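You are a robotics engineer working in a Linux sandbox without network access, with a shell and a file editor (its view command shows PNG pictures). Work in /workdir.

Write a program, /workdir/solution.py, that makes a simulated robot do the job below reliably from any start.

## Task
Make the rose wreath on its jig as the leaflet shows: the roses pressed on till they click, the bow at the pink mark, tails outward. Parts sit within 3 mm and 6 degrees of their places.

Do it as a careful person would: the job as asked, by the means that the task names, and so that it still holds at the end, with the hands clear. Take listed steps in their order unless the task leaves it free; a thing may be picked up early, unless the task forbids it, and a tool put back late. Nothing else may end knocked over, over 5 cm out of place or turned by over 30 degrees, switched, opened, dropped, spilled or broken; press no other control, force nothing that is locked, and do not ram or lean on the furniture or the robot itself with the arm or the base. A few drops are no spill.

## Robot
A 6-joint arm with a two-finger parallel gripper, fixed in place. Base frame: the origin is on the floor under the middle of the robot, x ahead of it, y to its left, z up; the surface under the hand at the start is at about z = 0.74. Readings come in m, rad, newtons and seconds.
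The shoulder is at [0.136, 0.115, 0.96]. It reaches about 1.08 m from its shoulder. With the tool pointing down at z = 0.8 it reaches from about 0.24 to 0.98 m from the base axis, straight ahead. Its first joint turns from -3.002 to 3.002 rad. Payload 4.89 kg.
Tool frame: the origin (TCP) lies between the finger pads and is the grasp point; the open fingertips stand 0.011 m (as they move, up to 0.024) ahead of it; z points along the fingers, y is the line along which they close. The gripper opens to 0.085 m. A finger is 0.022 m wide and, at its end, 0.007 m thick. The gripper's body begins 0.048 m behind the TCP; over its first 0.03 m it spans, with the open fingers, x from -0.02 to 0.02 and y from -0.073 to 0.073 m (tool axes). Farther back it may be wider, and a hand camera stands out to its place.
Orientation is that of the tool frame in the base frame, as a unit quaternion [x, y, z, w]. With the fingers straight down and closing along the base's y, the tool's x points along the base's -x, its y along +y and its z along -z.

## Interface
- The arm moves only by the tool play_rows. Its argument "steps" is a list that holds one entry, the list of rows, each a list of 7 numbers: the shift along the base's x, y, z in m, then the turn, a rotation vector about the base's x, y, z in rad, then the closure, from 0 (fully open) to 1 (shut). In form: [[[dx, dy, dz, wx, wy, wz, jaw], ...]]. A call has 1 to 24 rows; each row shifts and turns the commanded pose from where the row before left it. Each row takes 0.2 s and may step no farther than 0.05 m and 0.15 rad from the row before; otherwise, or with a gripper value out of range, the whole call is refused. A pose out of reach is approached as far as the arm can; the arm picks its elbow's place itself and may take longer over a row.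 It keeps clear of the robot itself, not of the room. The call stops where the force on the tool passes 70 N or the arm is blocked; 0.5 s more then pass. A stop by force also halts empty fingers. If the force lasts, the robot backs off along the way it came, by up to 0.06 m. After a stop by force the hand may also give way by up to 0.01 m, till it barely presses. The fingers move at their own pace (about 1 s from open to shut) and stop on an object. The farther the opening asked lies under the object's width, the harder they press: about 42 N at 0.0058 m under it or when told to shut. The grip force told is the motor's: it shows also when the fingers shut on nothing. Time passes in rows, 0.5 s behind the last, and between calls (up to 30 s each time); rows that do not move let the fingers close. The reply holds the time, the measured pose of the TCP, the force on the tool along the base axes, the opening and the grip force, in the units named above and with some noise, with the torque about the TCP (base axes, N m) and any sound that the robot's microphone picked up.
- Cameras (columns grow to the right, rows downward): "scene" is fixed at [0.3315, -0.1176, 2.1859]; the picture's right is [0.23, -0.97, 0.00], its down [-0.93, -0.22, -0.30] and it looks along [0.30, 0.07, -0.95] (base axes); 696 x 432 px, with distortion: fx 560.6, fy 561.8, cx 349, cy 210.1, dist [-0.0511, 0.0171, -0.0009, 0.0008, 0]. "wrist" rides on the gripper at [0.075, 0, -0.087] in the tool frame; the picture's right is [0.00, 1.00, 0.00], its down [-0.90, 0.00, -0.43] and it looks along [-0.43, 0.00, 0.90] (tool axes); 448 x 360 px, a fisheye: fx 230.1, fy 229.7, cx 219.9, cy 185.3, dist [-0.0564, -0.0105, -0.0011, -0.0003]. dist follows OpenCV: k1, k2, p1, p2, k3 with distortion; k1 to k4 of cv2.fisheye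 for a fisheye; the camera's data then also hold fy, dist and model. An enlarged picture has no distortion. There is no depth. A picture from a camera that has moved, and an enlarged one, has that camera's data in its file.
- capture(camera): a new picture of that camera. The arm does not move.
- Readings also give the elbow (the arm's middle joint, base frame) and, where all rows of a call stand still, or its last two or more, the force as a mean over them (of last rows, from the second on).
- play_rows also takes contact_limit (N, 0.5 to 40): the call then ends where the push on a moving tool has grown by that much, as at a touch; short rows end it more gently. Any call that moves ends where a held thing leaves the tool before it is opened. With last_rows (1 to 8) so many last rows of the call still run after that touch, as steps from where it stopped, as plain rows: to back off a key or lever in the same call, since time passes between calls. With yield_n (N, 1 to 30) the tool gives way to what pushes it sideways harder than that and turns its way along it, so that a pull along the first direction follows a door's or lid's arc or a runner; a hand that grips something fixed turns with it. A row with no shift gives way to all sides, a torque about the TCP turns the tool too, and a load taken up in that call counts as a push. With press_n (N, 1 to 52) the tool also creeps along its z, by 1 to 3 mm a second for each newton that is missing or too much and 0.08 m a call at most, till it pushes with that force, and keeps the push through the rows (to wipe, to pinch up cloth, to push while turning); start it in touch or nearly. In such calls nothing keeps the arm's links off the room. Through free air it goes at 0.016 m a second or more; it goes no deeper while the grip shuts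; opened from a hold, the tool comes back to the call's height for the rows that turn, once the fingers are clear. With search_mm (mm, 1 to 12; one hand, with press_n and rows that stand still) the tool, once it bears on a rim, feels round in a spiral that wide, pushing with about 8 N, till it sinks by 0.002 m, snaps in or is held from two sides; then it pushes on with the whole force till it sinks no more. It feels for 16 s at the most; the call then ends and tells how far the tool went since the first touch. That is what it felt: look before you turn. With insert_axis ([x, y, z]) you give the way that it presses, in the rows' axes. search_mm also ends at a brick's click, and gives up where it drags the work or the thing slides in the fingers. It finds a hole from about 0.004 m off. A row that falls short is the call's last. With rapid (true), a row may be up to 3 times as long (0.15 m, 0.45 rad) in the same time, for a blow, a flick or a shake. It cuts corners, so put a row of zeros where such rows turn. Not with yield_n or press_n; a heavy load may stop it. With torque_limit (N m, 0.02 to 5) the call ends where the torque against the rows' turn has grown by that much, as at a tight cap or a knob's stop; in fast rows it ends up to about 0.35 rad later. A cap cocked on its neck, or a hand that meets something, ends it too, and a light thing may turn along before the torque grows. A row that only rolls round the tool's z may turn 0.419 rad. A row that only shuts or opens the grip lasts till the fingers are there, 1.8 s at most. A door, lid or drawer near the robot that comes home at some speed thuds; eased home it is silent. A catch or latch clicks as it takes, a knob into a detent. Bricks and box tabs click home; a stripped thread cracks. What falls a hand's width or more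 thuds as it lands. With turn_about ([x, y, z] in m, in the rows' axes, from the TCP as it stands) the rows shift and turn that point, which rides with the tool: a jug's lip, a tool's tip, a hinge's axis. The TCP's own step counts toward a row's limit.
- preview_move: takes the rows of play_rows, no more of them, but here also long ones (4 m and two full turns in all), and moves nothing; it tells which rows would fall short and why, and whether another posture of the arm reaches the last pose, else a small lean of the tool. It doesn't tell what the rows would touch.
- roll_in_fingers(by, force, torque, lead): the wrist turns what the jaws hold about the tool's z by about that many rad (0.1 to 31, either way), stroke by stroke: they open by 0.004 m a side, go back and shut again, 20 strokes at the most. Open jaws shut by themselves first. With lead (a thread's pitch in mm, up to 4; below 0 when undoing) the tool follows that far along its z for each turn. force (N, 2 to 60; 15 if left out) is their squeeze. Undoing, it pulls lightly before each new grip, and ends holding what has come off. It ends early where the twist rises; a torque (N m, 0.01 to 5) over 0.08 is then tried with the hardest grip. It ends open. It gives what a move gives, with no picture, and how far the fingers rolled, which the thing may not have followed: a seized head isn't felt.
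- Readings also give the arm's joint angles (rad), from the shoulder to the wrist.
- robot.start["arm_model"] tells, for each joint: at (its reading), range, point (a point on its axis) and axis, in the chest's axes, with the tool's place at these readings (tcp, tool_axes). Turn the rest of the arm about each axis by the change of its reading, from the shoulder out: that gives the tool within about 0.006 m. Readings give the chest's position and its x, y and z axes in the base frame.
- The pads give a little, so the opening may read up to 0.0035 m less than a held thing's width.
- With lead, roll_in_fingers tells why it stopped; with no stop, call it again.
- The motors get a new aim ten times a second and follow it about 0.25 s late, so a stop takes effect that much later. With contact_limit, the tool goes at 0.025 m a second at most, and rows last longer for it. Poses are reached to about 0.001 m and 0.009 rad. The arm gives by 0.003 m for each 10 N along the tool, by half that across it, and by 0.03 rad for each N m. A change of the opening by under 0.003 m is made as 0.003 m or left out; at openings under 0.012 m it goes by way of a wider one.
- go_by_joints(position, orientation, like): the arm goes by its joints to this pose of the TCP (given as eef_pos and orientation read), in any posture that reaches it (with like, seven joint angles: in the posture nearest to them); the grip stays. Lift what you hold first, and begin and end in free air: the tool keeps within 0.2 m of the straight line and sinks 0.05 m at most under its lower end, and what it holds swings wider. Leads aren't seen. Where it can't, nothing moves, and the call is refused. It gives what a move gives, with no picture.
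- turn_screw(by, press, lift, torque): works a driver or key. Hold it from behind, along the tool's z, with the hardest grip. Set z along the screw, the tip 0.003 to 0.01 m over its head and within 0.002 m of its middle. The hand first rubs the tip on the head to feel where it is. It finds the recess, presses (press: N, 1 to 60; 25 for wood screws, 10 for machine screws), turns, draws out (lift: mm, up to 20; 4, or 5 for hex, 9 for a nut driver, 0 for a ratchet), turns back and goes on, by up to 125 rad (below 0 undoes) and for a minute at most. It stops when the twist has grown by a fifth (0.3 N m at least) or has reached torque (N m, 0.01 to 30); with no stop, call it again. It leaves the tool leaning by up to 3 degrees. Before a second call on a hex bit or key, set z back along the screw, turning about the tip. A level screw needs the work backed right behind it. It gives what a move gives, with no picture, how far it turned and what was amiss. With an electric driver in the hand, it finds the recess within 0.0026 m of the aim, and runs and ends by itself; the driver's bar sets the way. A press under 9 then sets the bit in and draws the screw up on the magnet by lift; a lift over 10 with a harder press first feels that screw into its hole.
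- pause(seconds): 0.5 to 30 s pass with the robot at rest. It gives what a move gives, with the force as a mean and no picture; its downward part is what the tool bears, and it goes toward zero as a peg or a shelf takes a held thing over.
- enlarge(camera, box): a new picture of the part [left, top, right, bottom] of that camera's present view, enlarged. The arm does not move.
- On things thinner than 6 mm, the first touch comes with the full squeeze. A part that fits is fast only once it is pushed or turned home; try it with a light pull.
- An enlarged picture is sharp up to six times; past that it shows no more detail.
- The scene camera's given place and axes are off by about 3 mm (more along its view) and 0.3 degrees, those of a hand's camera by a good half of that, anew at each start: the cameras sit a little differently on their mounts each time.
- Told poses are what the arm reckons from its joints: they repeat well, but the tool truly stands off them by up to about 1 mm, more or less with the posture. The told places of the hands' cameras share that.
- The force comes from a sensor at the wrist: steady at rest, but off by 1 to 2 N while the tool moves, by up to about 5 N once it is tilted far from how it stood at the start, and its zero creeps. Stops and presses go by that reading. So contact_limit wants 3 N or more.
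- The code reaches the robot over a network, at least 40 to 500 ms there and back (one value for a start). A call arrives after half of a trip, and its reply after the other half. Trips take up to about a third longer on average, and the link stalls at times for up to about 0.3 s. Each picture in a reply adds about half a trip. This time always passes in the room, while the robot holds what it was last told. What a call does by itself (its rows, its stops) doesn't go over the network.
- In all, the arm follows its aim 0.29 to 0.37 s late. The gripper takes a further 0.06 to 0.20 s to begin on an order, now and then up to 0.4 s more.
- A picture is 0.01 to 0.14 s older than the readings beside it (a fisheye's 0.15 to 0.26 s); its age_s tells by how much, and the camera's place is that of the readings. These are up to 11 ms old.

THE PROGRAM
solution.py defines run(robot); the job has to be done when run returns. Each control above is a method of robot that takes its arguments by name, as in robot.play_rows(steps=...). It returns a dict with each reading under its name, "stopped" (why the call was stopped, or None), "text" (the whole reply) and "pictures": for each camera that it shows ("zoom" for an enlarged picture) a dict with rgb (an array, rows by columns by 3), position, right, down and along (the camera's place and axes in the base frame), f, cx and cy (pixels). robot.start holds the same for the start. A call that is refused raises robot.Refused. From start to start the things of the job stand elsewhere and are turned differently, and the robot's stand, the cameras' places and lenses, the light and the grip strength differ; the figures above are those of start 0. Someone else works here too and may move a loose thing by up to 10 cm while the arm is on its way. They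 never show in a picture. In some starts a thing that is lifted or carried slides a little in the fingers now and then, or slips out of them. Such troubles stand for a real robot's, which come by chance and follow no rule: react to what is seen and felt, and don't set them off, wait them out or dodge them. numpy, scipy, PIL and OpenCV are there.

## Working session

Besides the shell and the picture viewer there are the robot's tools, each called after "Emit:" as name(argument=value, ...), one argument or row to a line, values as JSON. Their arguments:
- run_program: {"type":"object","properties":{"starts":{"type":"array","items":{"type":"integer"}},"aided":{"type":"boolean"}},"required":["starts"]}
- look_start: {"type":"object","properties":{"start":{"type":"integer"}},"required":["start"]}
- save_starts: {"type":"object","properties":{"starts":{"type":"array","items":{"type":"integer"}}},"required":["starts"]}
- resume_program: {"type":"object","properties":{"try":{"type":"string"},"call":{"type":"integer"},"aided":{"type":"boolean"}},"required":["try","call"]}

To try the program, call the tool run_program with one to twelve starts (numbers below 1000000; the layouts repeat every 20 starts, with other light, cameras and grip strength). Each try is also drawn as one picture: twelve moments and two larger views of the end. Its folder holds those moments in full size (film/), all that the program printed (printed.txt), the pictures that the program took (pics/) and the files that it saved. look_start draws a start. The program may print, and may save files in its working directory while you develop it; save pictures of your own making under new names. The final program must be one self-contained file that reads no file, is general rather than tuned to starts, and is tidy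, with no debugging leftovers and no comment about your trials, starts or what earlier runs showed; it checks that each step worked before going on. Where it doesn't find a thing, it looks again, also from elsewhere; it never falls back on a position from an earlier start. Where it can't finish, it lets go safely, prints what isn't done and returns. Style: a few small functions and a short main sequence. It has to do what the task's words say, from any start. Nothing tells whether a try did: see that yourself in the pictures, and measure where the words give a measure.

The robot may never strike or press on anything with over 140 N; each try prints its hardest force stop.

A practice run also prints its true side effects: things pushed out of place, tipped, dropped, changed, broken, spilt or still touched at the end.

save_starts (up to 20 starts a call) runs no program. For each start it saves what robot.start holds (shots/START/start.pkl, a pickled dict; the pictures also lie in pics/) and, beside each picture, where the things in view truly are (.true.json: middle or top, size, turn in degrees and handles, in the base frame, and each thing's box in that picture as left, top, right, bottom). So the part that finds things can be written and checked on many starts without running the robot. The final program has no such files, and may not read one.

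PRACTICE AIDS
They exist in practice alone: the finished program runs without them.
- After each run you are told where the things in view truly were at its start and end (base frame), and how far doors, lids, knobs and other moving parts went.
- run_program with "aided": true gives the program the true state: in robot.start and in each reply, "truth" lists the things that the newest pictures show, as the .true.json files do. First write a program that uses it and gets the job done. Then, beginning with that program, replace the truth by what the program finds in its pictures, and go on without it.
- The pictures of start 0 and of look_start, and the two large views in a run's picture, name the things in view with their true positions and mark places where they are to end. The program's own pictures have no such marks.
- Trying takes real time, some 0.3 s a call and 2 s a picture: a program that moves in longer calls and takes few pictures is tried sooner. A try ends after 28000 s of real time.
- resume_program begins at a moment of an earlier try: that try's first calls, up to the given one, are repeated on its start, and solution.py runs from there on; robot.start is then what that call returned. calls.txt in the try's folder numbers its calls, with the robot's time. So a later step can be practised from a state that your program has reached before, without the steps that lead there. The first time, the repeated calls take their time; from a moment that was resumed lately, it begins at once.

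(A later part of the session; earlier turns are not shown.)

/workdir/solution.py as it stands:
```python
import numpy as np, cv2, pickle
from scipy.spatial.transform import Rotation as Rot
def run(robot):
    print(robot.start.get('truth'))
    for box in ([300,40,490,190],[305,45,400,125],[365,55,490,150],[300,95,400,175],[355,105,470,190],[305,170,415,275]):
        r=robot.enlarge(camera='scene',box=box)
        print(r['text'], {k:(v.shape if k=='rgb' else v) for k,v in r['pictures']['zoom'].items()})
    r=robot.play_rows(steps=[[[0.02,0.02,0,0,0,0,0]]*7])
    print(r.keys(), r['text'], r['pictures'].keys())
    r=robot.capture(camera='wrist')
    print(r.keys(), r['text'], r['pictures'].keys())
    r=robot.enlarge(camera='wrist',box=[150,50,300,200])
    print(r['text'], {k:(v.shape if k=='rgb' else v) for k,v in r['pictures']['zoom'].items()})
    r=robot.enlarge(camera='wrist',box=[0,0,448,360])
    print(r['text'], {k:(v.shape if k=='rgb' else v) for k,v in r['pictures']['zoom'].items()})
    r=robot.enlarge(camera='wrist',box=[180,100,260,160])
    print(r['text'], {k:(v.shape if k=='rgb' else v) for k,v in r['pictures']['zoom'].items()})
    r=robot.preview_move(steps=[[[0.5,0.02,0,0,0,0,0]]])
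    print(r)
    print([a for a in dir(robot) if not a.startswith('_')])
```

```bash
cd /workdir; ls runs/002_start0 runs/002_start0/pics; cut -c1-700 runs/002_start0/printed.txt; cat runs/002_start0/calls.txt
```

```text
runs/002_start0:
calls.txt
film
film.png
pics
printed.txt
solution.py

runs/002_start0/pics:
000_scene.json
000_scene.png
000_wrist.json
000_wrist.png
001_zoom.json
001_zoom.png
002_zoom.json
002_zoom.png
003_zoom.json
003_zoom.png
004_zoom.json
004_zoom.png
005_zoom.json
005_zoom.png
006_zoom.json
006_zoom.png
008_wrist.json
008_wrist.png
009_zoom.json
009_zoom.png
010_zoom.json
010_zoom.png
011_zoom.json
011_zoom.png
[{'name': 'dowelled boxwood arc', 'centre': [0.647, 0.173, 0.763], 'size': [0.069, 0.182, 0.045], 'yaw': 1.0, 'tilt': 0, 'foot_top_z': [0.74, 0.785]}, {'name': 'plain boxwood arc', 'centre': [0.766, 0.19, 0.751], 'size': [0.069, 0.182, 0.022], 'yaw': 3.0, 'tilt': 0, 'foot_top_z': [0.74, 0.762]}, {'name': 'dowelled boxwood arc', 'centre': [0.493, -0.221, 0.763], 'size': [0.069, 0.182, 0.045], 'yaw': 11.0, 'tilt': 0, 'foot_top_z': [0.74, 0.785]}, {'name': 'plain boxwood arc', 'centre': [0.68, -0.325, 0.751], 'size': [0.069, 0.182, 0.022], 'yaw': 9.0, 'tilt': 0, 'foot_top_z': [0.74, 0.762]}, {'name': 'leaf collar', 'centre': [0.865, 0.146, 0.746], 'size': [0.078, 0.082, 0.012], 'yaw': -97.0, 't
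2.88 times; it has an f, cx and cy of its own {'position': array([ 0.3315, -0.1176,  2.1859]), 'right': array([ 0.235, -0.972,  0.   ]), 'down': array([-0.9258, -0.2238, -0.3047]), 'along': array([ 0.2962,  0.0716, -0.9524]), 'f': 1614.9, 'cx': 214.5, 'cy': 492.0, 'age_s': 0.017, 'rgb': (434, 696, 3)}
5.40 times; it has an f, cx and cy of its own {'position': array([ 0.3315, -0.1176,  2.1859]), 'right': array([ 0.235, -0.972,  0.   ]), 'down': array([-0.9258, -0.2238, -0.3047]), 'along': array([ 0.2962,  0.0716, -0.9524]), 'f': 3027.4, 'cx': 329.1, 'cy': 892.8, 'age_s': 0.033, 'rgb': (434, 696, 3)}
4.54 times; it has an f, cx and cy of its own {'position': array([ 0.3315, -0.1176,  2.1859]), 'right': array([ 0.235, -0.972,  0.   ]), 'down': array([-0.9258, -0.2238, -0.3047]), 'along': array([ 0.2962,  0.0716, -0.9524]), 'f': 2545.8, 'cx': -10.2, 'cy': 706.5, 'age_s': 0.04, 'rgb': (434, 696, 3)}
5.42 times; it has an f, cx and cy of its own {'position': array([ 0.3315, -0.1176,  2.1859]), 'right': array([ 0.235, -0.972,  0.   ]), 'down': array([-0.9258, -0.2238, -0.3047]), 'along': array([ 0.2962,  0.0716, -0.9524]), 'f': 3040.1, 'cx': 342.6, 'cy': 624.1, 'age_s': 0.033, 'rgb': (434, 696, 3)}
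5.10 times; it has an f, cx and cy of its own {'position': array([ 0.3315, -0.1176,  2.1859]), 'right': array([ 0.235, -0.972,  0.   ]), 'down': array([-0.9258, -0.2238, -0.3047]), 'along': array([ 0.2962,  0.0716, -0.9524]), 'f': 2860.0, 'cx': 23.0, 'cy': 536.5, 'age_s': 0.049, 'rgb': (434, 696, 3)}
4.14 times; it has an f, cx and cy of its own {'position': array([ 0.3315, -0.1176,  2.1859]), 'right': array([ 0.235, -0.972,  0.   ]), 'down': array([-0.9258, -0.2238, -0.3047]), 'along': array([ 0.2962,  0.0716, -0.9524]), 'f': 2321.5, 'cx': 302.3, 'cy': 165.5, 'age_s': 0.022, 'rgb': (434, 696, 3)}
dict_keys(['stopped', 'text', 't', 'eef_pos', 'orientation', 'wrist_force', 'moment', 'opening', 'finger_force', 'joint angles', 'elbow', "joints allow a turn about the tool's z of", 'chest position', 'chest axes', 'truth', 'pictures']) t: 3.0
eef_pos: [0.745, -0.06, 1.0632]
orientation: [0.0, 1.0, -0.001, -0.001]
wrist_force: [0.2, -0.2, -0.3]
moment: [0.03, 0.02, -0.02]
opening: 0.0853
finger_force: 0.1
joint angles: [-0.283, 0.449, 0.0, 1.216, 1.665, 1.573, -0.283]
elbow: [0.239, -0.045, 1.3429]
joints allow a turn about the tool's z of: [3.316, -2.618]
chest position: [0.0001, -0.0001, 0.9601]
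chest axes: [[1.0, 0.0001, -0.0001], [-0.0001, 1.0, 0.0], [0.0001, 0.0, 1.0]] dict_keys([])
dict_keys(['stopped', 'text', 'taken', 'truth', 'pictures']) taken dict_keys(['wrist'])
2.42 times; it has an f, cx and cy of its own {'position': array([ 0.669 , -0.061 ,  1.1499]), 'right': array([-2.e-04,  1.e+00, -4.e-04]), 'down': array([9.032e-01, 3.000e-04, 4.293e-01]), 'along': array([ 4.293e-01, -3.000e-04, -9.032e-01]), 'f': 555.8, 'cx': 206.7, 'cy': 408.9, 'age_s': 0.219, 'rgb': (448, 448, 3)}
0.45 times; it has an f, cx and cy of its own {'position': array([ 0.669 , -0.0612,  1.1498]), 'right': array([-2.e-04,  1.e+00, -1.e-04]), 'down': array([9.031e-01, 2.000e-04, 4.296e-01]), 'along': array([ 0.4296,  0.    , -0.9031]), 'f': 104.4, 'cx': 223.8, 'cy': 223.8, 'age_s': 0.212, 'rgb': (448, 448, 3)}
5.22 times; it has an f, cx and cy of its own {'position': array([ 0.669 , -0.0612,  1.1498]), 'right': array([-2.e-04,  1.e+00,  0.e+00]), 'down': array([9.030e-01, 1.000e-04, 4.297e-01]), 'along': array([ 0.4297,  0.    , -0.903 ]), 'f': 1201.5, 'cx': 223.1, 'cy': 529.5, 'age_s': 0.218, 'rgb': (448, 448, 3)}
{'stopped': None, 'text': 'would fall short: row 1 (row 1: joint 3 at its end (1 is at the shoulder); short by 0.335 m and 0.0 rad; no clear posture reaches the last pose from here)', 'would fall short': 'row 1 (row 1: joint 3 at its end (1 is at the shoulder); short by 0.335 m and 0.0 rad; no clear posture reaches the last pose from here)', 'truth': [{'name': 'dowelled boxwood arc', 'centre': [0.647, 0.173, 0.763], 'size': [0.069, 0.182, 0.045], 'yaw': 1.0, 'tilt': 0, 'foot_top_z': [0.74, 0.785]}, {'name': 'plain boxwood arc', 'centre': [0.766, 0.19, 0.751], 'size': [0.069, 0.182, 0.022], 'yaw': 3.0, 'tilt': 0, 'foot_top_z': [0.74, 0.762]}, {'name': 'dowelled boxwood arc',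 'centre': [0.493,
['Refused', 'start']
1 0.1 s enlarge
2 0.2 s enlarge
3 0.4 s enlarge
4 0.5 s enlarge
5 0.7 s enlarge
6 0.8 s enlarge
7 3.0 s play_rows
8 3.1 s capture
9 3.2 s enlarge
10 3.4 s enlarge
11 3.5 s enlarge
12 3.6 s preview_move
```

View /workdir/runs/002_start0/pics/001_zoom.png

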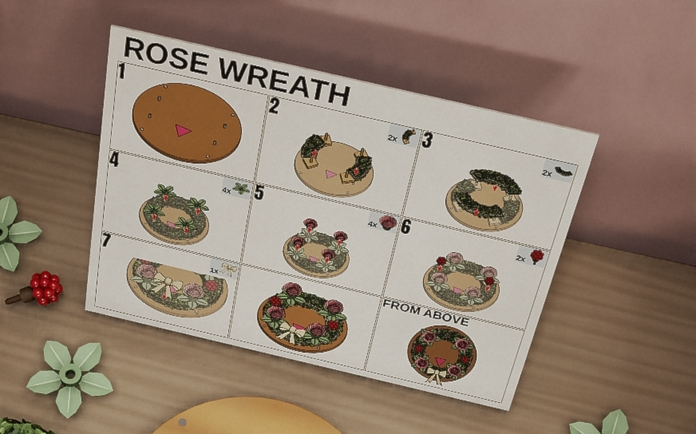

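```bash
cd /workdir; cat > dev/mont.py <<'EOF'
import sys, cv2, numpy as np
def mont(files, out, cols=3, scale=1.0, label=True):
    ims=[]
    for f in files:
        im=cv2.imread(f) if isinstance(f,str) else f
        if scale!=1: im=cv2.resize(im,None,fx=scale,fy=scale,interpolation=cv2.INTER_AREA if scale<1 else cv2.INTER_CUBIC)
        if label and isinstance(f,str):
            im=im.copy(); cv2.putText(im,f.split('/')[-1][:-4],(3,14),cv2.FONT_HERSHEY_SIMPLEX,0.45,(0,255,255),1)
        ims.append(im)
    h=max(i.shape[0] for i in ims); w=max(i.shape[1] for i in ims)
    rows=(len(ims)+cols-1)//cols
    o=np.zeros((rows*h,cols*w,3),np.uint8)
    for k,im in enumerate(ims):
        r,c=divmod(k,cols); o[r*h:r*h+im.shape[0],c*w:c*w+im.shape[1]]=im
    cv2.imwrite(out,o)
if __name__=='__main__':
    mont(sys.argv[4:],sys.argv[1],int(sys.argv[2]),float(sys.argv[3]))
EOF
python3 dev/mont.py /tmp/m.png 2 1 runs/002_start0/pics/00[2-6]_zoom.png runs/002_start0/pics/009_zoom.png
```

```text
(no output)
```

View /tmp/m.png

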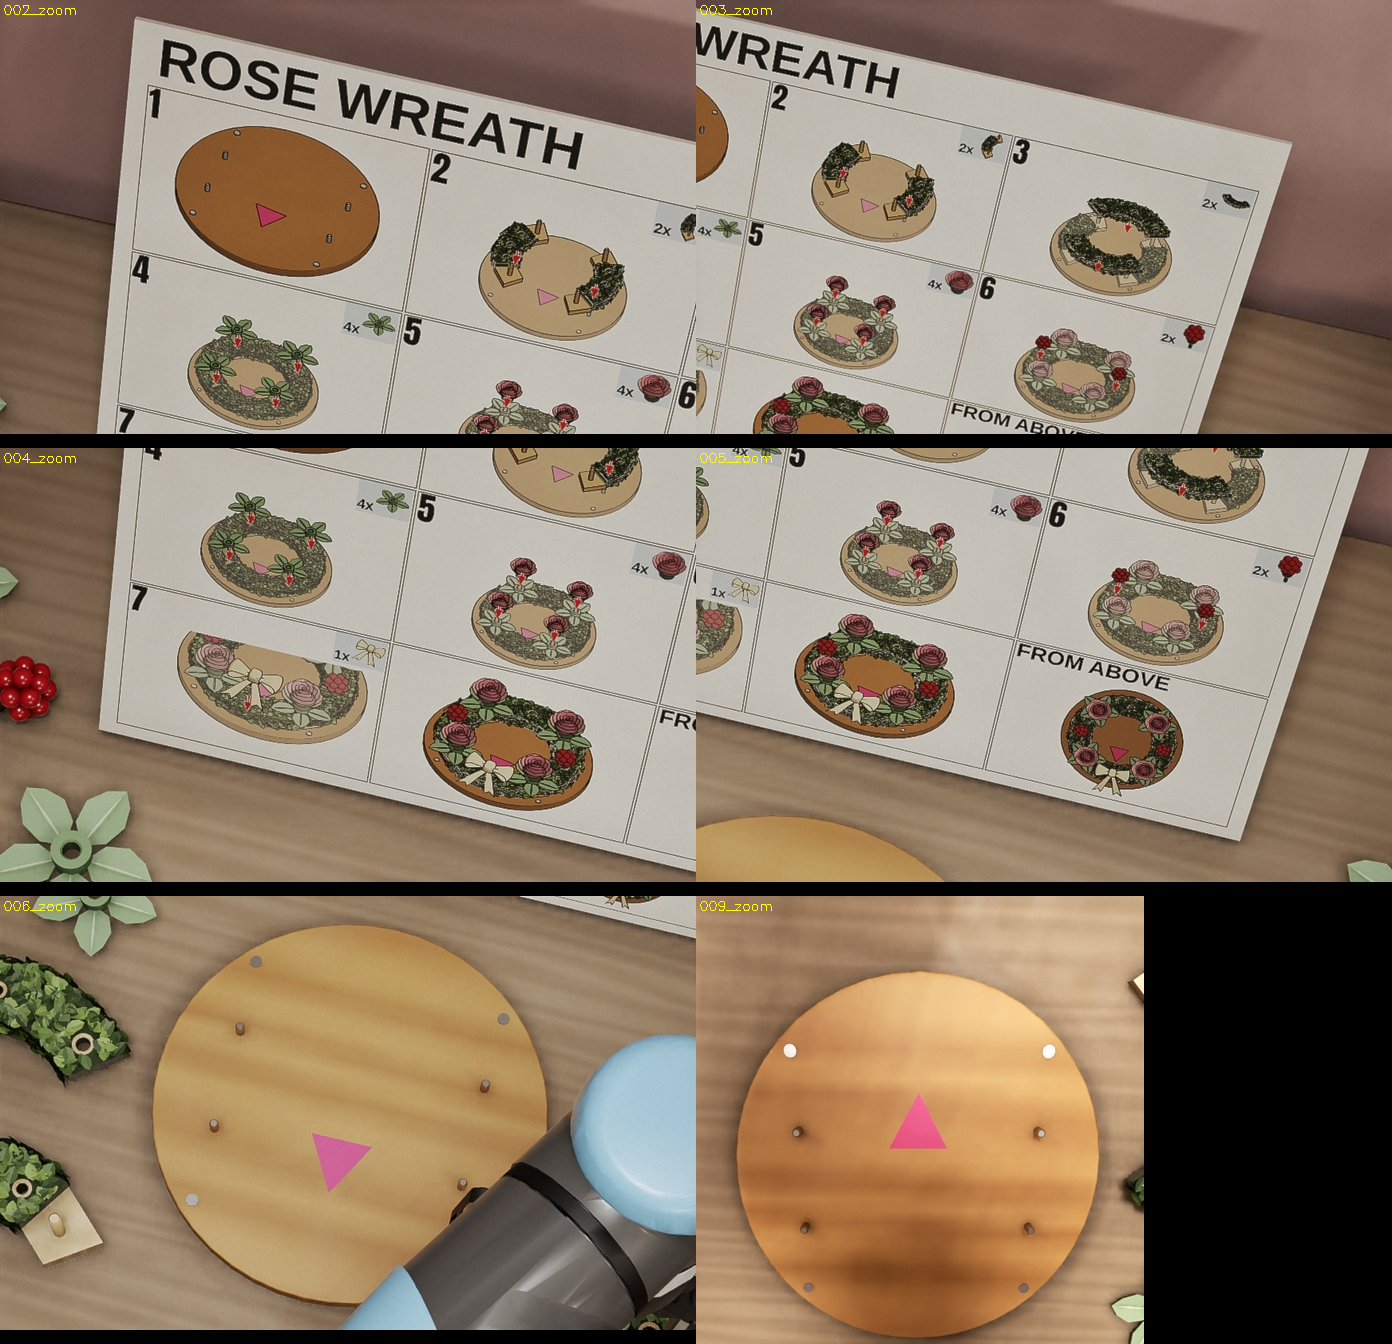

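```bash
cd /workdir; cat > dev/base.py <<'EOF'
import numpy as np, cv2, pickle
from scipy.spatial.transform import Rotation as Rot
DOWN=np.diag([-1.,1,-1])
def Rz(a): return Rot.from_rotvec([0,0,a]).as_matrix()
def Ry(a): return Rot.from_rotvec([0,a,0]).as_matrix()
def Rx(a): return Rot.from_rotvec([a,0,0]).as_matrix()
CAMP=np.array([0.075,0,-0.087])
class Arm:
    def __init__(s,robot):
        s.r=robot; s.last=robot.start; s.sync(); s.jaw=0.
    def sync(s):
        s.p=np.array(s.last['eef_pos']); s.R=Rot.from_quat(s.last['orientation']).as_matrix()
    def move(s,p=None,R=None,jaw=None,step=0.045,astep=0.14,still=0,**kw):
        p=s.p if p is None else np.array(p,float); R=s.R if R is None else R
        if jaw is not None: s.jaw=jaw
        d=p-s.p; w=Rot.from_matrix(R@s.R.T).as_rotvec()
        n=max(1,int(np.ceil(max(np.linalg.norm(d)/step,np.linalg.norm(w)/astep))))
        rows=[[*map(float,d/n),*map(float,w/n),float(s.jaw)]]*n+[[0,0,0,0,0,0,float(s.jaw)]]*still
        s.p,s.R=p,R
        for i in range(0,len(rows),24):
            s.last=s.r.play_rows(steps=[rows[i:i+24]],**kw)
            if s.last['stopped']:
                print('stopped:',s.last['stopped']); s.sync(); break
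        return s.last
    def cam(s):
        c=s.r.start['pictures']['wrist']
        return s.p+s.R@CAMP
    def zoom(s,pt,rad):
        P=s.R.T@(np.array(pt)-s.p)-CAMP
        ax=np.array([[0,1,0],[-0.903,0,-0.4296],[-0.4296,0,0.903]])
        q=ax@P
        th=np.arctan2(np.hypot(q[0],q[1]),q[2]); td=th*(1-0.0564*th**2-0.0105*th**4)
        uv=np.array([219.9,185.3])+230*td*q[:2]/max(np.hypot(q[0],q[1]),1e-9)
        h=230*rad/np.linalg.norm(q)
        box=[max(0,uv[0]-h),max(0,uv[1]-h),min(448,uv[0]+h),min(360,uv[1]+h)]
        return s.r.enlarge(camera='wrist',box=[int(round(b)) for b in box])['pictures']['zoom']
    def view(s,pt,dist,yaw,tilt,rad,up=0.3):
        # camera looks at pt from a direction 'tilt' off the vertical; pt lies 'up' rad above the optical axis
        R=Rz(yaw)@Ry(-(tilt+up-0.444))@DOWN
        d=Rz(yaw)@np.array([np.sin(tilt),0,-np.cos(tilt)])
        p=np.array(pt)-d*dist-R@CAMP
        s.move(p,R,still=1)
        return s.zoom(pt,rad)
EOF
cat > dev/e1.py <<'EOF'
def run(robot):
    a=Arm(robot); T=robot.start['truth']
    def get(n,i=0): return np.array([t for t in T if t['name']==n][i]['centre'])
    for n,i,rad in [('dowelled boxwood arc',0,0.1),('plain boxwood arc',0,0.1),('leaf collar',2,0.05),('rose head',0,0.04),('berry pick',1,0.045),('bow pick',0,0.06)]:
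        c=get(n,i)
        a.move([*a.p[:2],0.98],Rz(0)@DOWN); a.move([*c[:2],0.98])
        a.view(c,0.2,0,0,rad,up=0.444)
        if rad>0.09:
            for dy in (-0.06,0,0.06): a.zoom(c+[0,dy,0],0.04)
        a.view(c,0.25,0,0.9,rad,up=0.2)
        if rad>0.09:
            for dy in (-0.06,0,0.06): a.zoom(c+[0,dy,0],0.04)
    a.move([*a.p[:2],1.0],DOWN)
    c=np.array([0.76,-0.075,0.755])
    a.move([*c[:2],0.98])
    a.view(c,0.3,0,0,0.15,up=0.444)
    a.view(c,0.3,0,0.9,0.15,up=0.2)
    a.zoom(c+[-0.03,0.09,0],0.04)
    a.move([0.8,-0.056,1.05],DOWN)
    c=np.array([1.03,-0.056,0.873])
    a.view(c,0.36,0,0.9,0.2,up=0.2)
    up=np.array([0.193,0,0.265])/0.328
    for v in (0.08,-0.015,-0.11):
        for y in (0.135,0,-0.135):
            a.zoom(c+up*v+[0,y,0],0.07)
    robot.capture(camera='wrist')
EOF
cat dev/base.py dev/e1.py > solution.py
```

```text
(no output)
```

Emit:
run_program(
  starts=[0],
  aided=true,
)

```text
start 0: the program ran to its end; ended at 70 s after 68 calls; force stops 0; side effects: none; picture: runs/003_start0/film.png
truly, at the start (base frame, m): dowelled boxwood arc middle [0.647, 0.173, 0.763], turned 1.0 degrees; plain boxwood arc middle [0.766, 0.19, 0.751], turned 3.0 degrees; dowelled boxwood arc middle [0.493, -0.221, 0.763], turned 11.0 degrees; plain boxwood arc middle [0.68, -0.325, 0.751], turned 9.0 degrees; leaf collar middle [0.865, 0.146, 0.746], turned -97.0 degrees; leaf collar middle [0.998, 0.259, 0.746], turned 0.0 degrees; leaf collar middle [0.816, -0.312, 0.746], turned -3.0 degrees; leaf collar middle [0.919, -0.364, 0.746], turned -5.0 degrees; berry pick middle [0.939, 0.208, 0.752], turned -154.0 degrees; berry pick middle [0.749, 0.371, 0.756], turned -83.0 degrees; bow pick middle [0.805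, -0.496, 0.773], turned -72.0 degrees; rose head middle [0.515, 0.15, 0.761], turned 41.0 degrees; rose head middle [0.556, 0.345, 0.761], turned -165.0 degrees; rose head middle [0.531, -0.378, 0.761], turned -32.0 degrees; rose head middle [0.917, -0.471, 0.761], turned 33.0 degrees
truly, at the end (base frame, m): dowelled boxwood arc middle [0.647, 0.173, 0.763], turned 1.0 degrees; plain boxwood arc middle [0.766, 0.19, 0.751], turned 3.0 degrees; dowelled boxwood arc middle [0.493, -0.221, 0.763], turned 11.0 degrees; plain boxwood arc middle [0.68, -0.325, 0.751], turned 9.0 degrees; leaf collar middle [0.865, 0.146, 0.746], turned -97.0 degrees; leaf collar middle [0.998, 0.259, 0.746], turned 0.0 degrees; leaf collar middle [0.816, -0.312, 0.746], turned -3.0 degrees; leaf collar middle [0.919, -0.364, 0.746], turned -5.0 degrees; berry pick middle [0.939, 0.208, 0.752], turned -154.0 degrees; berry pick middle [0.749, 0.371, 0.756], turned -83.0 degrees; bow pick middle [0.805, -0.496, 0.773], turned -72.0 degrees; rose head middle [0.515, 0.15, 0.761], turned 41.0 degrees; rose head middle [0.556, 0.345, 0.761], turned -165.0 degrees; rose head middle [0.531, -0.378, 0.761], turned -32.0 degrees; rose head middle [0.917, -0.471, 0.761], turned 33.0 degrees; leaflet middle [1.03, -0.056, 0.873], turned -91.0 degrees
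```

```bash
cd /workdir; F=(runs/003_start0/pics/*zoom.png); echo ${#F[@]}; python3 dev/mont.py /tmp/m1.png 4 1 ${F[@]:0:16}; python3 dev/mont.py /tmp/m2.png 4 1 ${F[@]:16:12};  python3 dev/mont.py /tmp/m3.png 3 1 ${F[@]:28:12}
```

```text
37
```

View /tmp/m1.png

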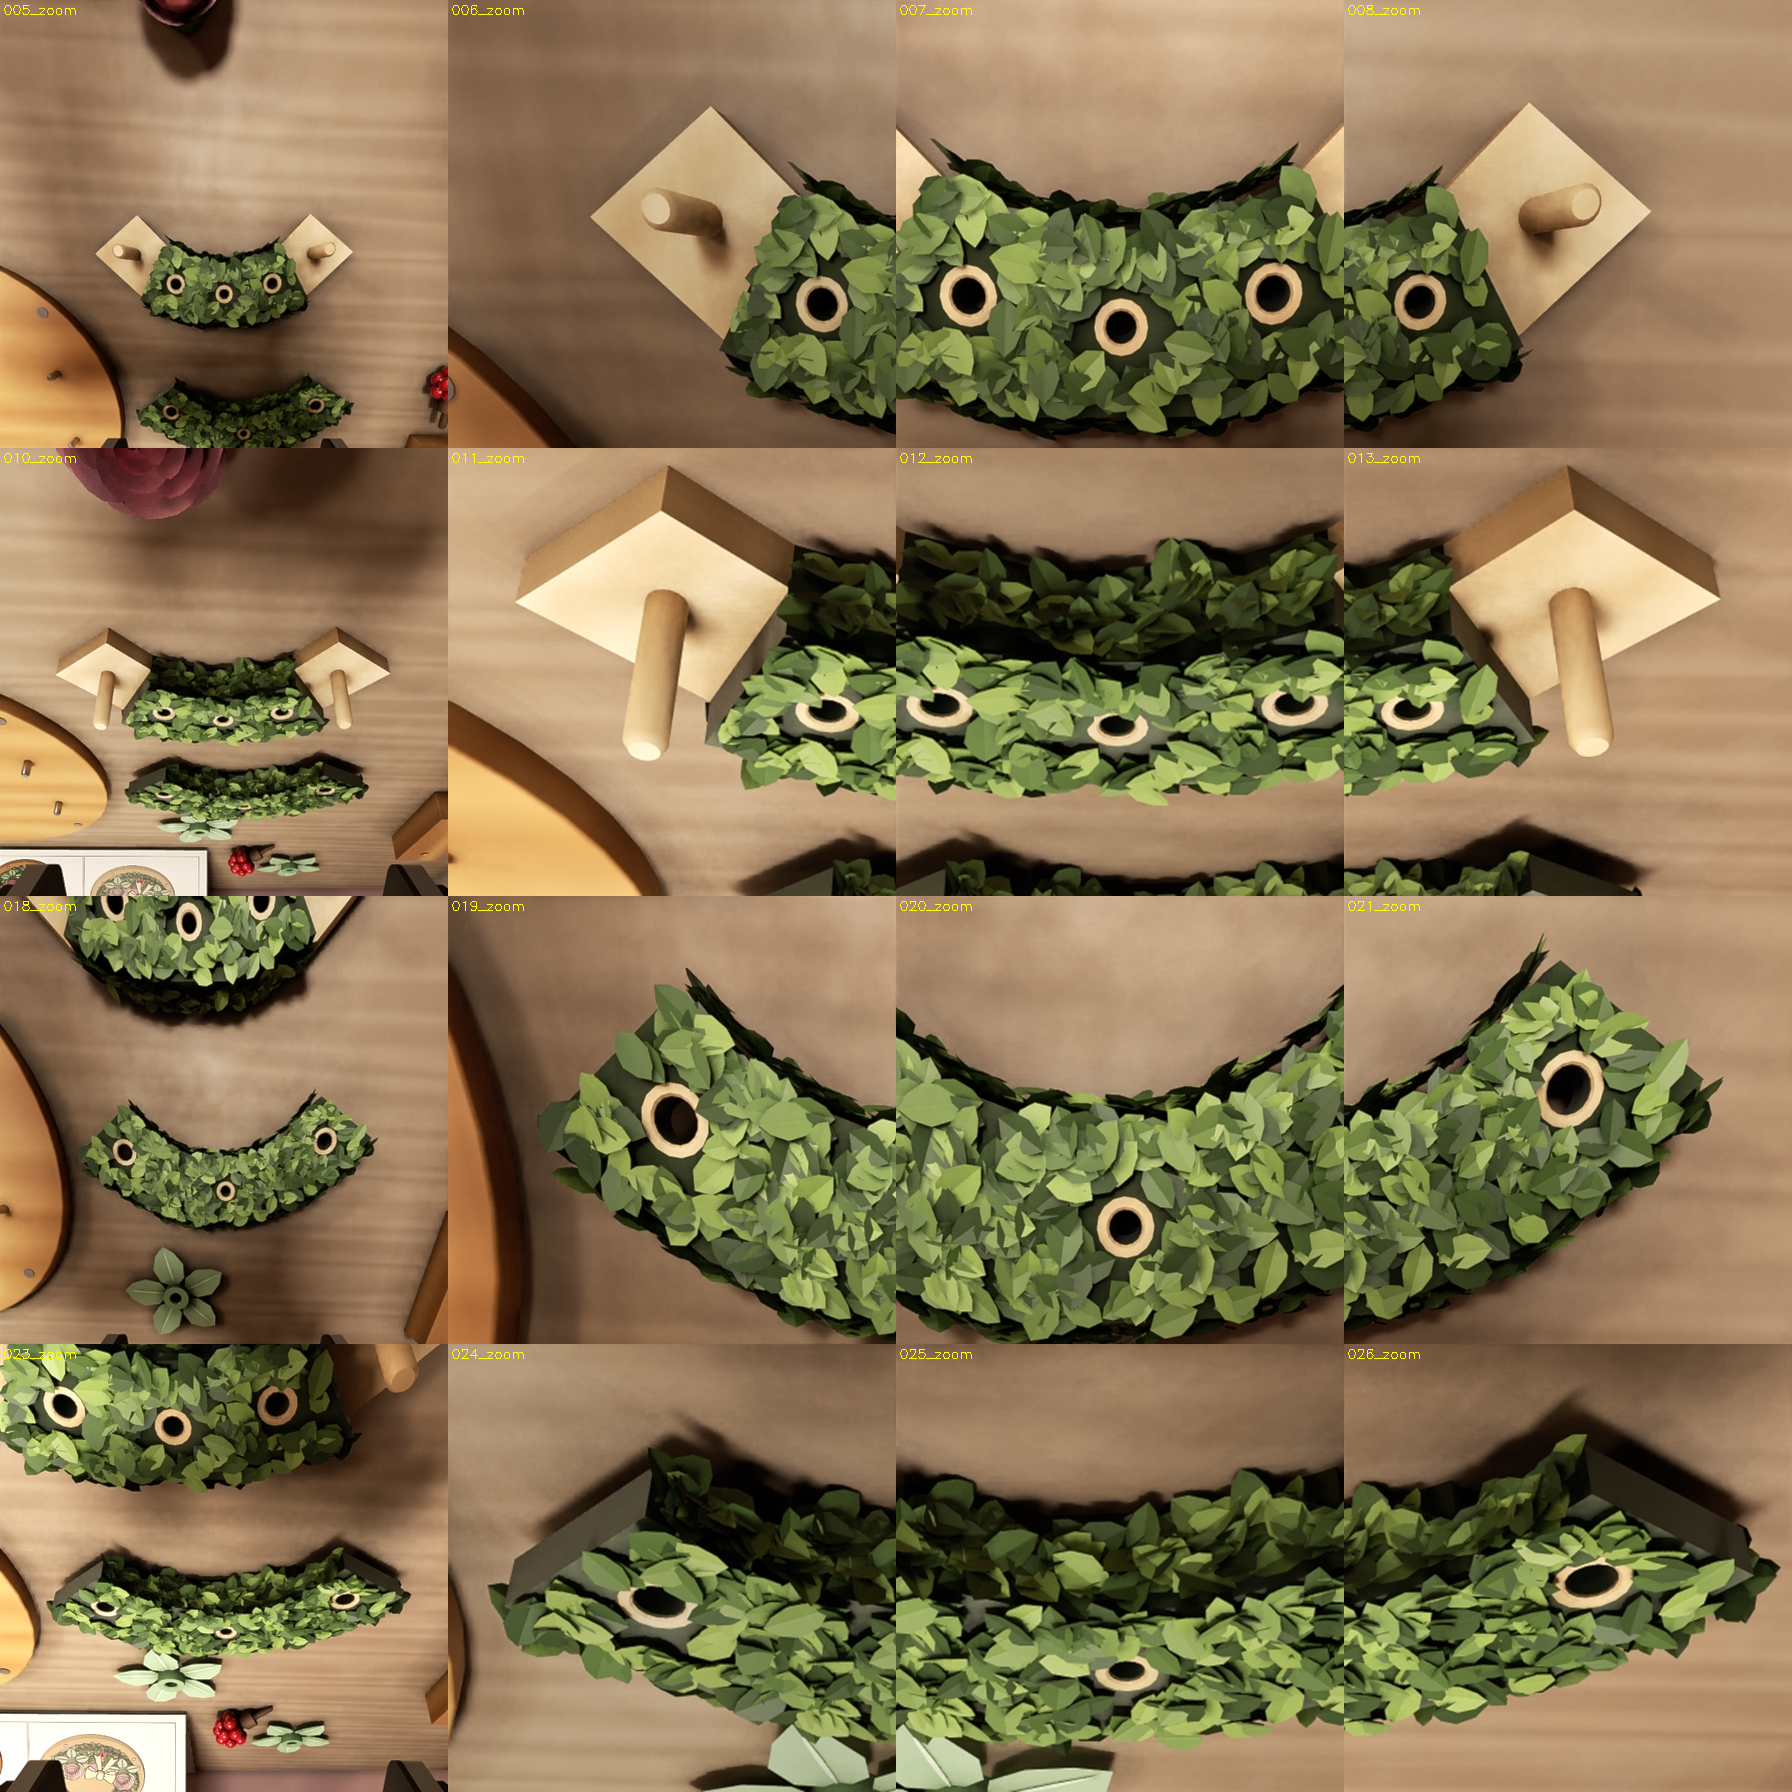

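View /tmp/m2.png

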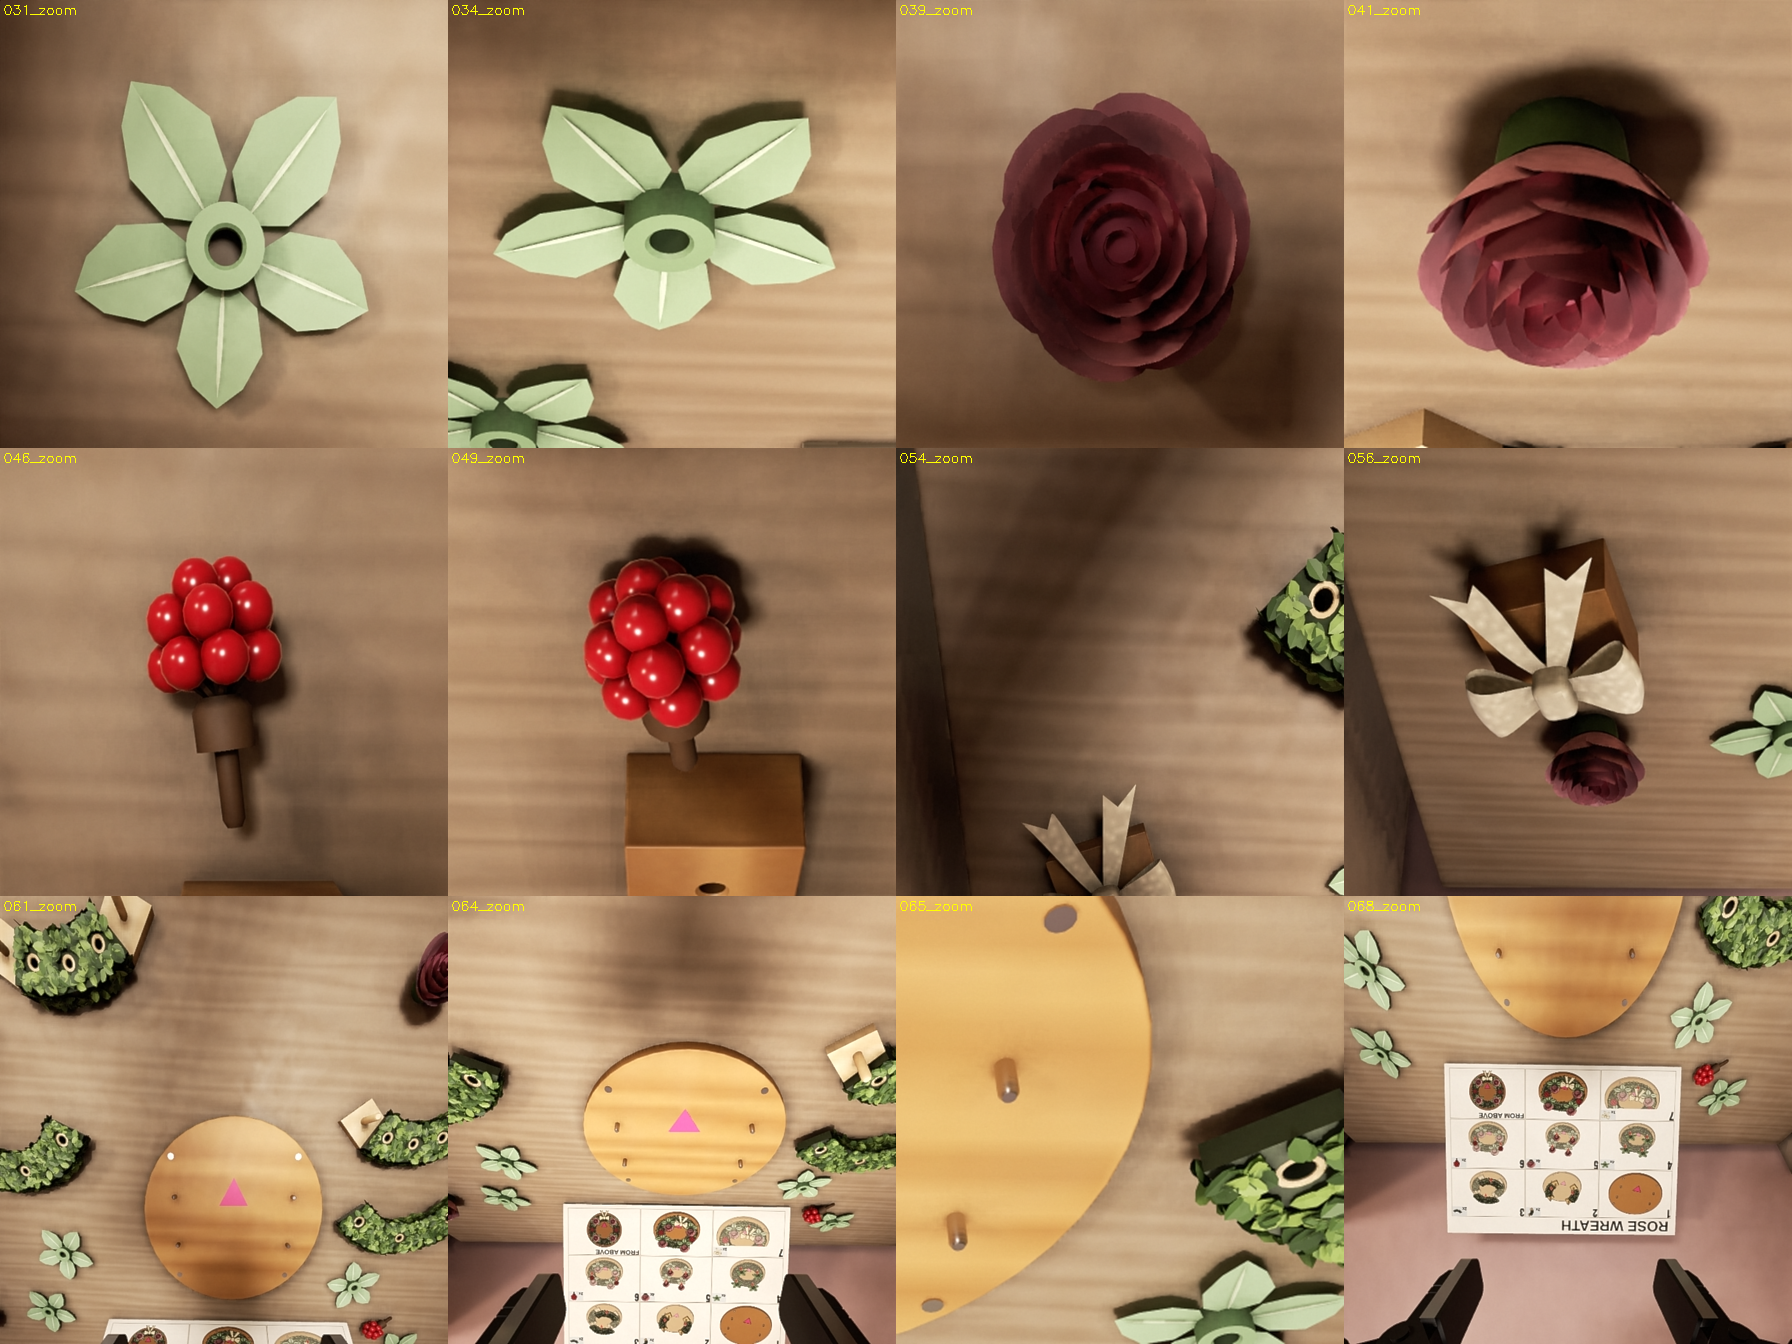

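View /tmp/m3.png

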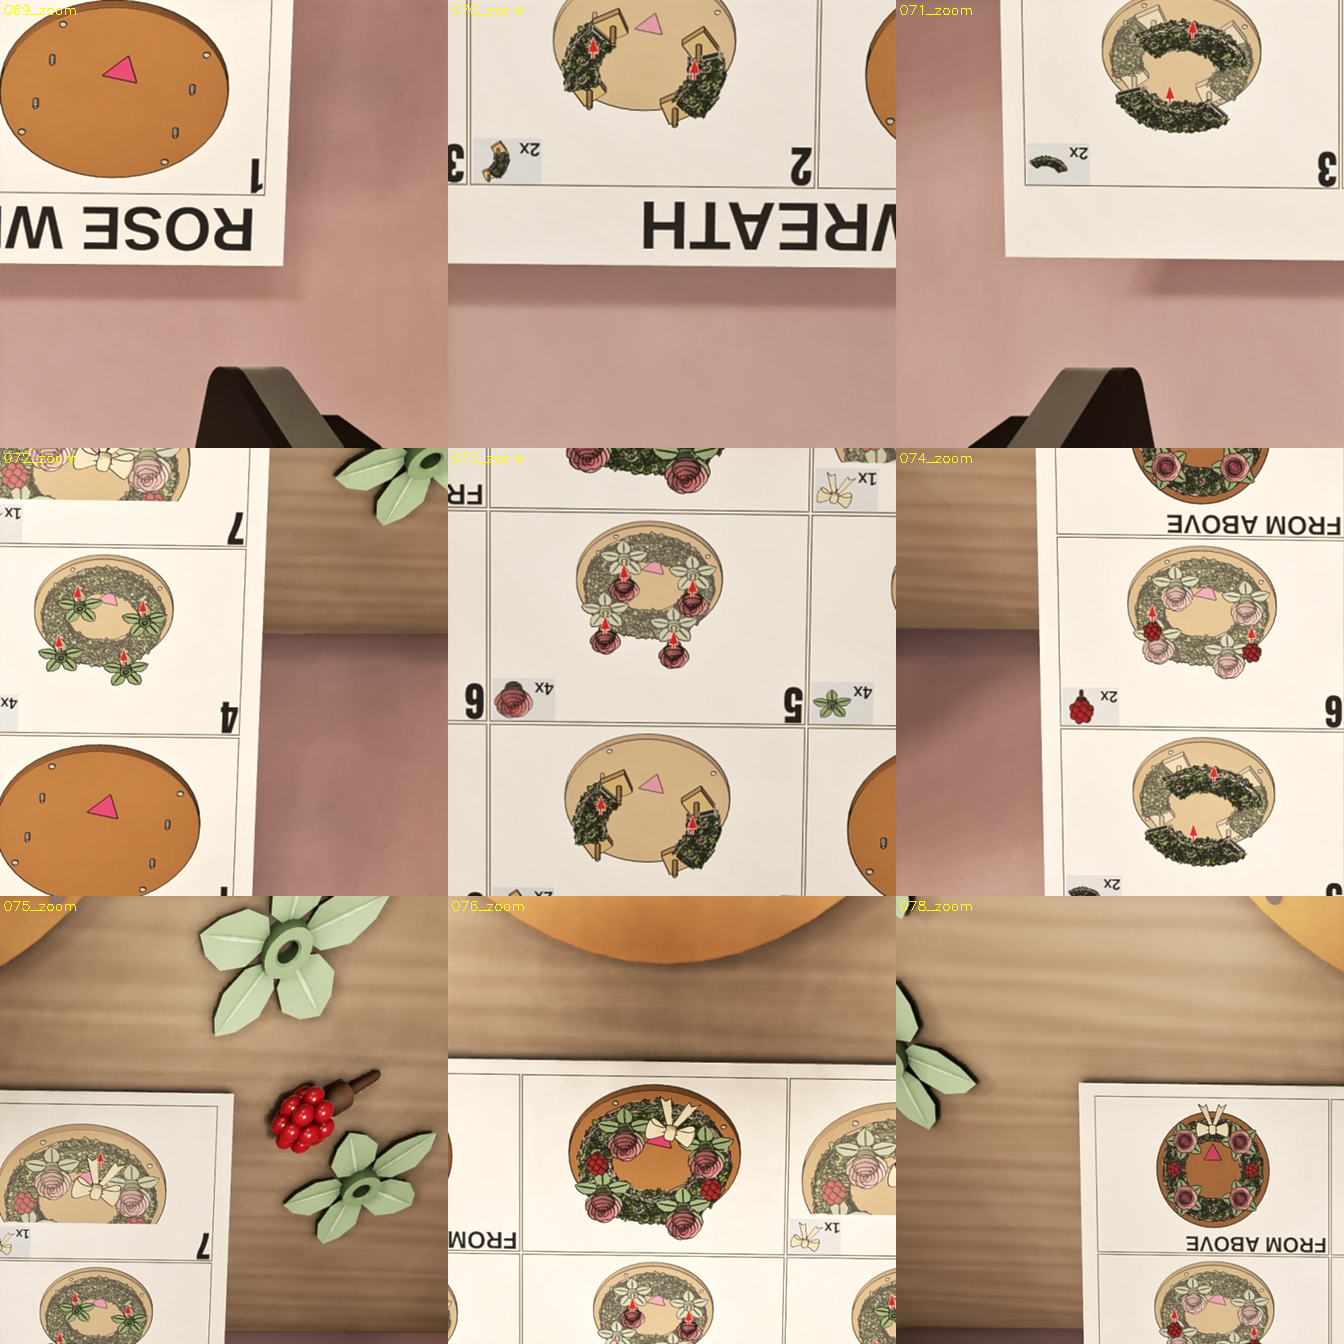

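```bash
cd /workdir; cat > dev/util.py <<'EOF'
import numpy as np, cv2, json, pickle, glob, sys
sys.path.insert(0,'/workdir/dev')
from mont import mont
def load(path):
    d=json.load(open(path[:-4]+'.json')); d={k:(np.array(v) if isinstance(v,list) else v) for k,v in d.items()}
    d['rgb']=cv2.imread(path)[...,::-1].copy(); return d
def proj(c,P):
    P=np.asarray(P,float); q=(P-c['position'])@np.array([c['right'],c['down'],c['along']]).T
    z=np.maximum(q[...,2],1e-6); x,y=q[...,0]/z,q[...,1]/z; r2=x*x+y*y
    m=c.get('model')
    if m=='fisheye':
        r=np.hypot(q[...,0],q[...,1])+1e-12; th=np.arctan2(r,q[...,2]); k=c['dist']; t2=th*th
        s=th*(1+t2*(k[0]+t2*(k[1]+t2*(k[2]+t2*k[3]))))/r; x,y=q[...,0]*s,q[...,1]*s
    elif m=='radial':
        k=c['dist']; s=1+r2*(k[0]+r2*(k[1]+r2*k[4])); x,y=x*s+2*k[2]*x*y+k[3]*(r2+2*x*x),y*s+k[2]*(r2+2*y*y)+2*k[3]*x*y
    return np.stack([c['f']*x+c['cx'],c.get('fy',c['f'])*y+c['cy']],-1)
def ray(c,uv):
    uv=np.asarray(uv,float); pts=uv.reshape(-1,1,2)
    K=np.array([[c['f'],0,c['cx']],[0,c.get('fy',c['f']),c['cy']],[0,0,1]])
    m=c.get('model')
    if m=='fisheye': n=cv2.fisheye.undistortPoints(pts,K,c['dist'])
    else: n=cv2.undistortPoints(pts,K,c.get('dist',np.zeros(5)))
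    n=n.reshape(-1,2); d=np.c_[n,np.ones(len(n))]@np.array([c['right'],c['down'],c['along']])
    return (d/np.linalg.norm(d,axis=1,keepdims=True)).reshape(uv.shape[:-1]+(3,))
def onz(c,uv,z):
    d=ray(c,uv); return c['position']+d*((z-c['position'][2])/d[...,2:])
def rect(c,centre,half,res,z,yaw=0):
    hx,hy=(half,half) if np.isscalar(half) else half
    a=np.arange(hx,-hx,-res); b=np.arange(hy,-hy,-res); A,B=np.meshgrid(a,b,indexing='ij')
    P=np.stack([centre[0]+A*np.cos(yaw)-B*np.sin(yaw),centre[1]+A*np.sin(yaw)+B*np.cos(yaw),A*0+z],-1)
    uv=proj(c,P).astype(np.float32)
    return cv2.remap(c['rgb'],uv[...,0],uv[...,1],cv2.INTER_LINEAR)
def tri(cams,uvs):
    A=np.zeros((3,3));b=np.zeros(3)
    for c,uv in zip(cams,uvs):
        d=ray(c,uv); M=np.eye(3)-np.outer(d,d); A+=M; b+=M@c['position']
    return np.linalg.solve(A,b)
EOF
cat > /tmp/a.py <<'EOF'
import sys; sys.path.insert(0,'/workdir/dev')
from util import *
ims=[]
for i in range(20):
    c=load(f'shots/{i}/pics/000_scene.png')
    im=rect(c,(0.65,-0.1),(0.7,0.9),0.004,0.74)[...,::-1].copy()
    cv2.circle(im,(int((0.8)/0.004),int(1.35/0.004)),4,(0,255,0),-1)
    cv2.putText(im,str(i),(5,20),0,0.7,(0,255,255),2)
    ims.append(im)
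    for n in ('scene','wrist'):
        for t in json.load(open(f'shots/{i}/pics/000_{n}.true.json'))['things']:
            if t['name'] not in ('dowelled boxwood arc','plain boxwood arc','leaf collar','berry pick','bow pick','rose head'): print(i,n,t)
mont(ims,'/tmp/m.png',4)
EOF
python3 /tmp/a.py
```

```text
14 scene {'name': 'bow block', 'centre': [0.23, -0.845, 0.754], 'size': [0.06, 0.06, 0.028], 'yaw': -138.0, 'tilt': 0, 'foot_top_z': [0.74, 0.768], 'box': [447, 296, 473, 320]}
14 wrist {'name': 'bow block', 'centre': [0.23, -0.845, 0.754], 'size': [0.06, 0.06, 0.028], 'yaw': -138.0, 'tilt': 0, 'foot_top_z': [0.74, 0.768], 'box': [87, 197, 119, 231]}
15 scene {'name': 'berry block', 'centre': [0.977, -0.224, 0.754], 'size': [0.044, 0.11, 0.028], 'yaw': -135.0, 'tilt': 0, 'foot_top_z': [0.74, 0.768], 'box': [203, 146, 228, 187]}
15 wrist {'name': 'berry block', 'centre': [0.977, -0.224, 0.754], 'size': [0.044, 0.11, 0.028], 'yaw': -135.0, 'tilt': 0, 'foot_top_z': [0.74, 0.768], 'box': [159, 281, 207, 317]}
```

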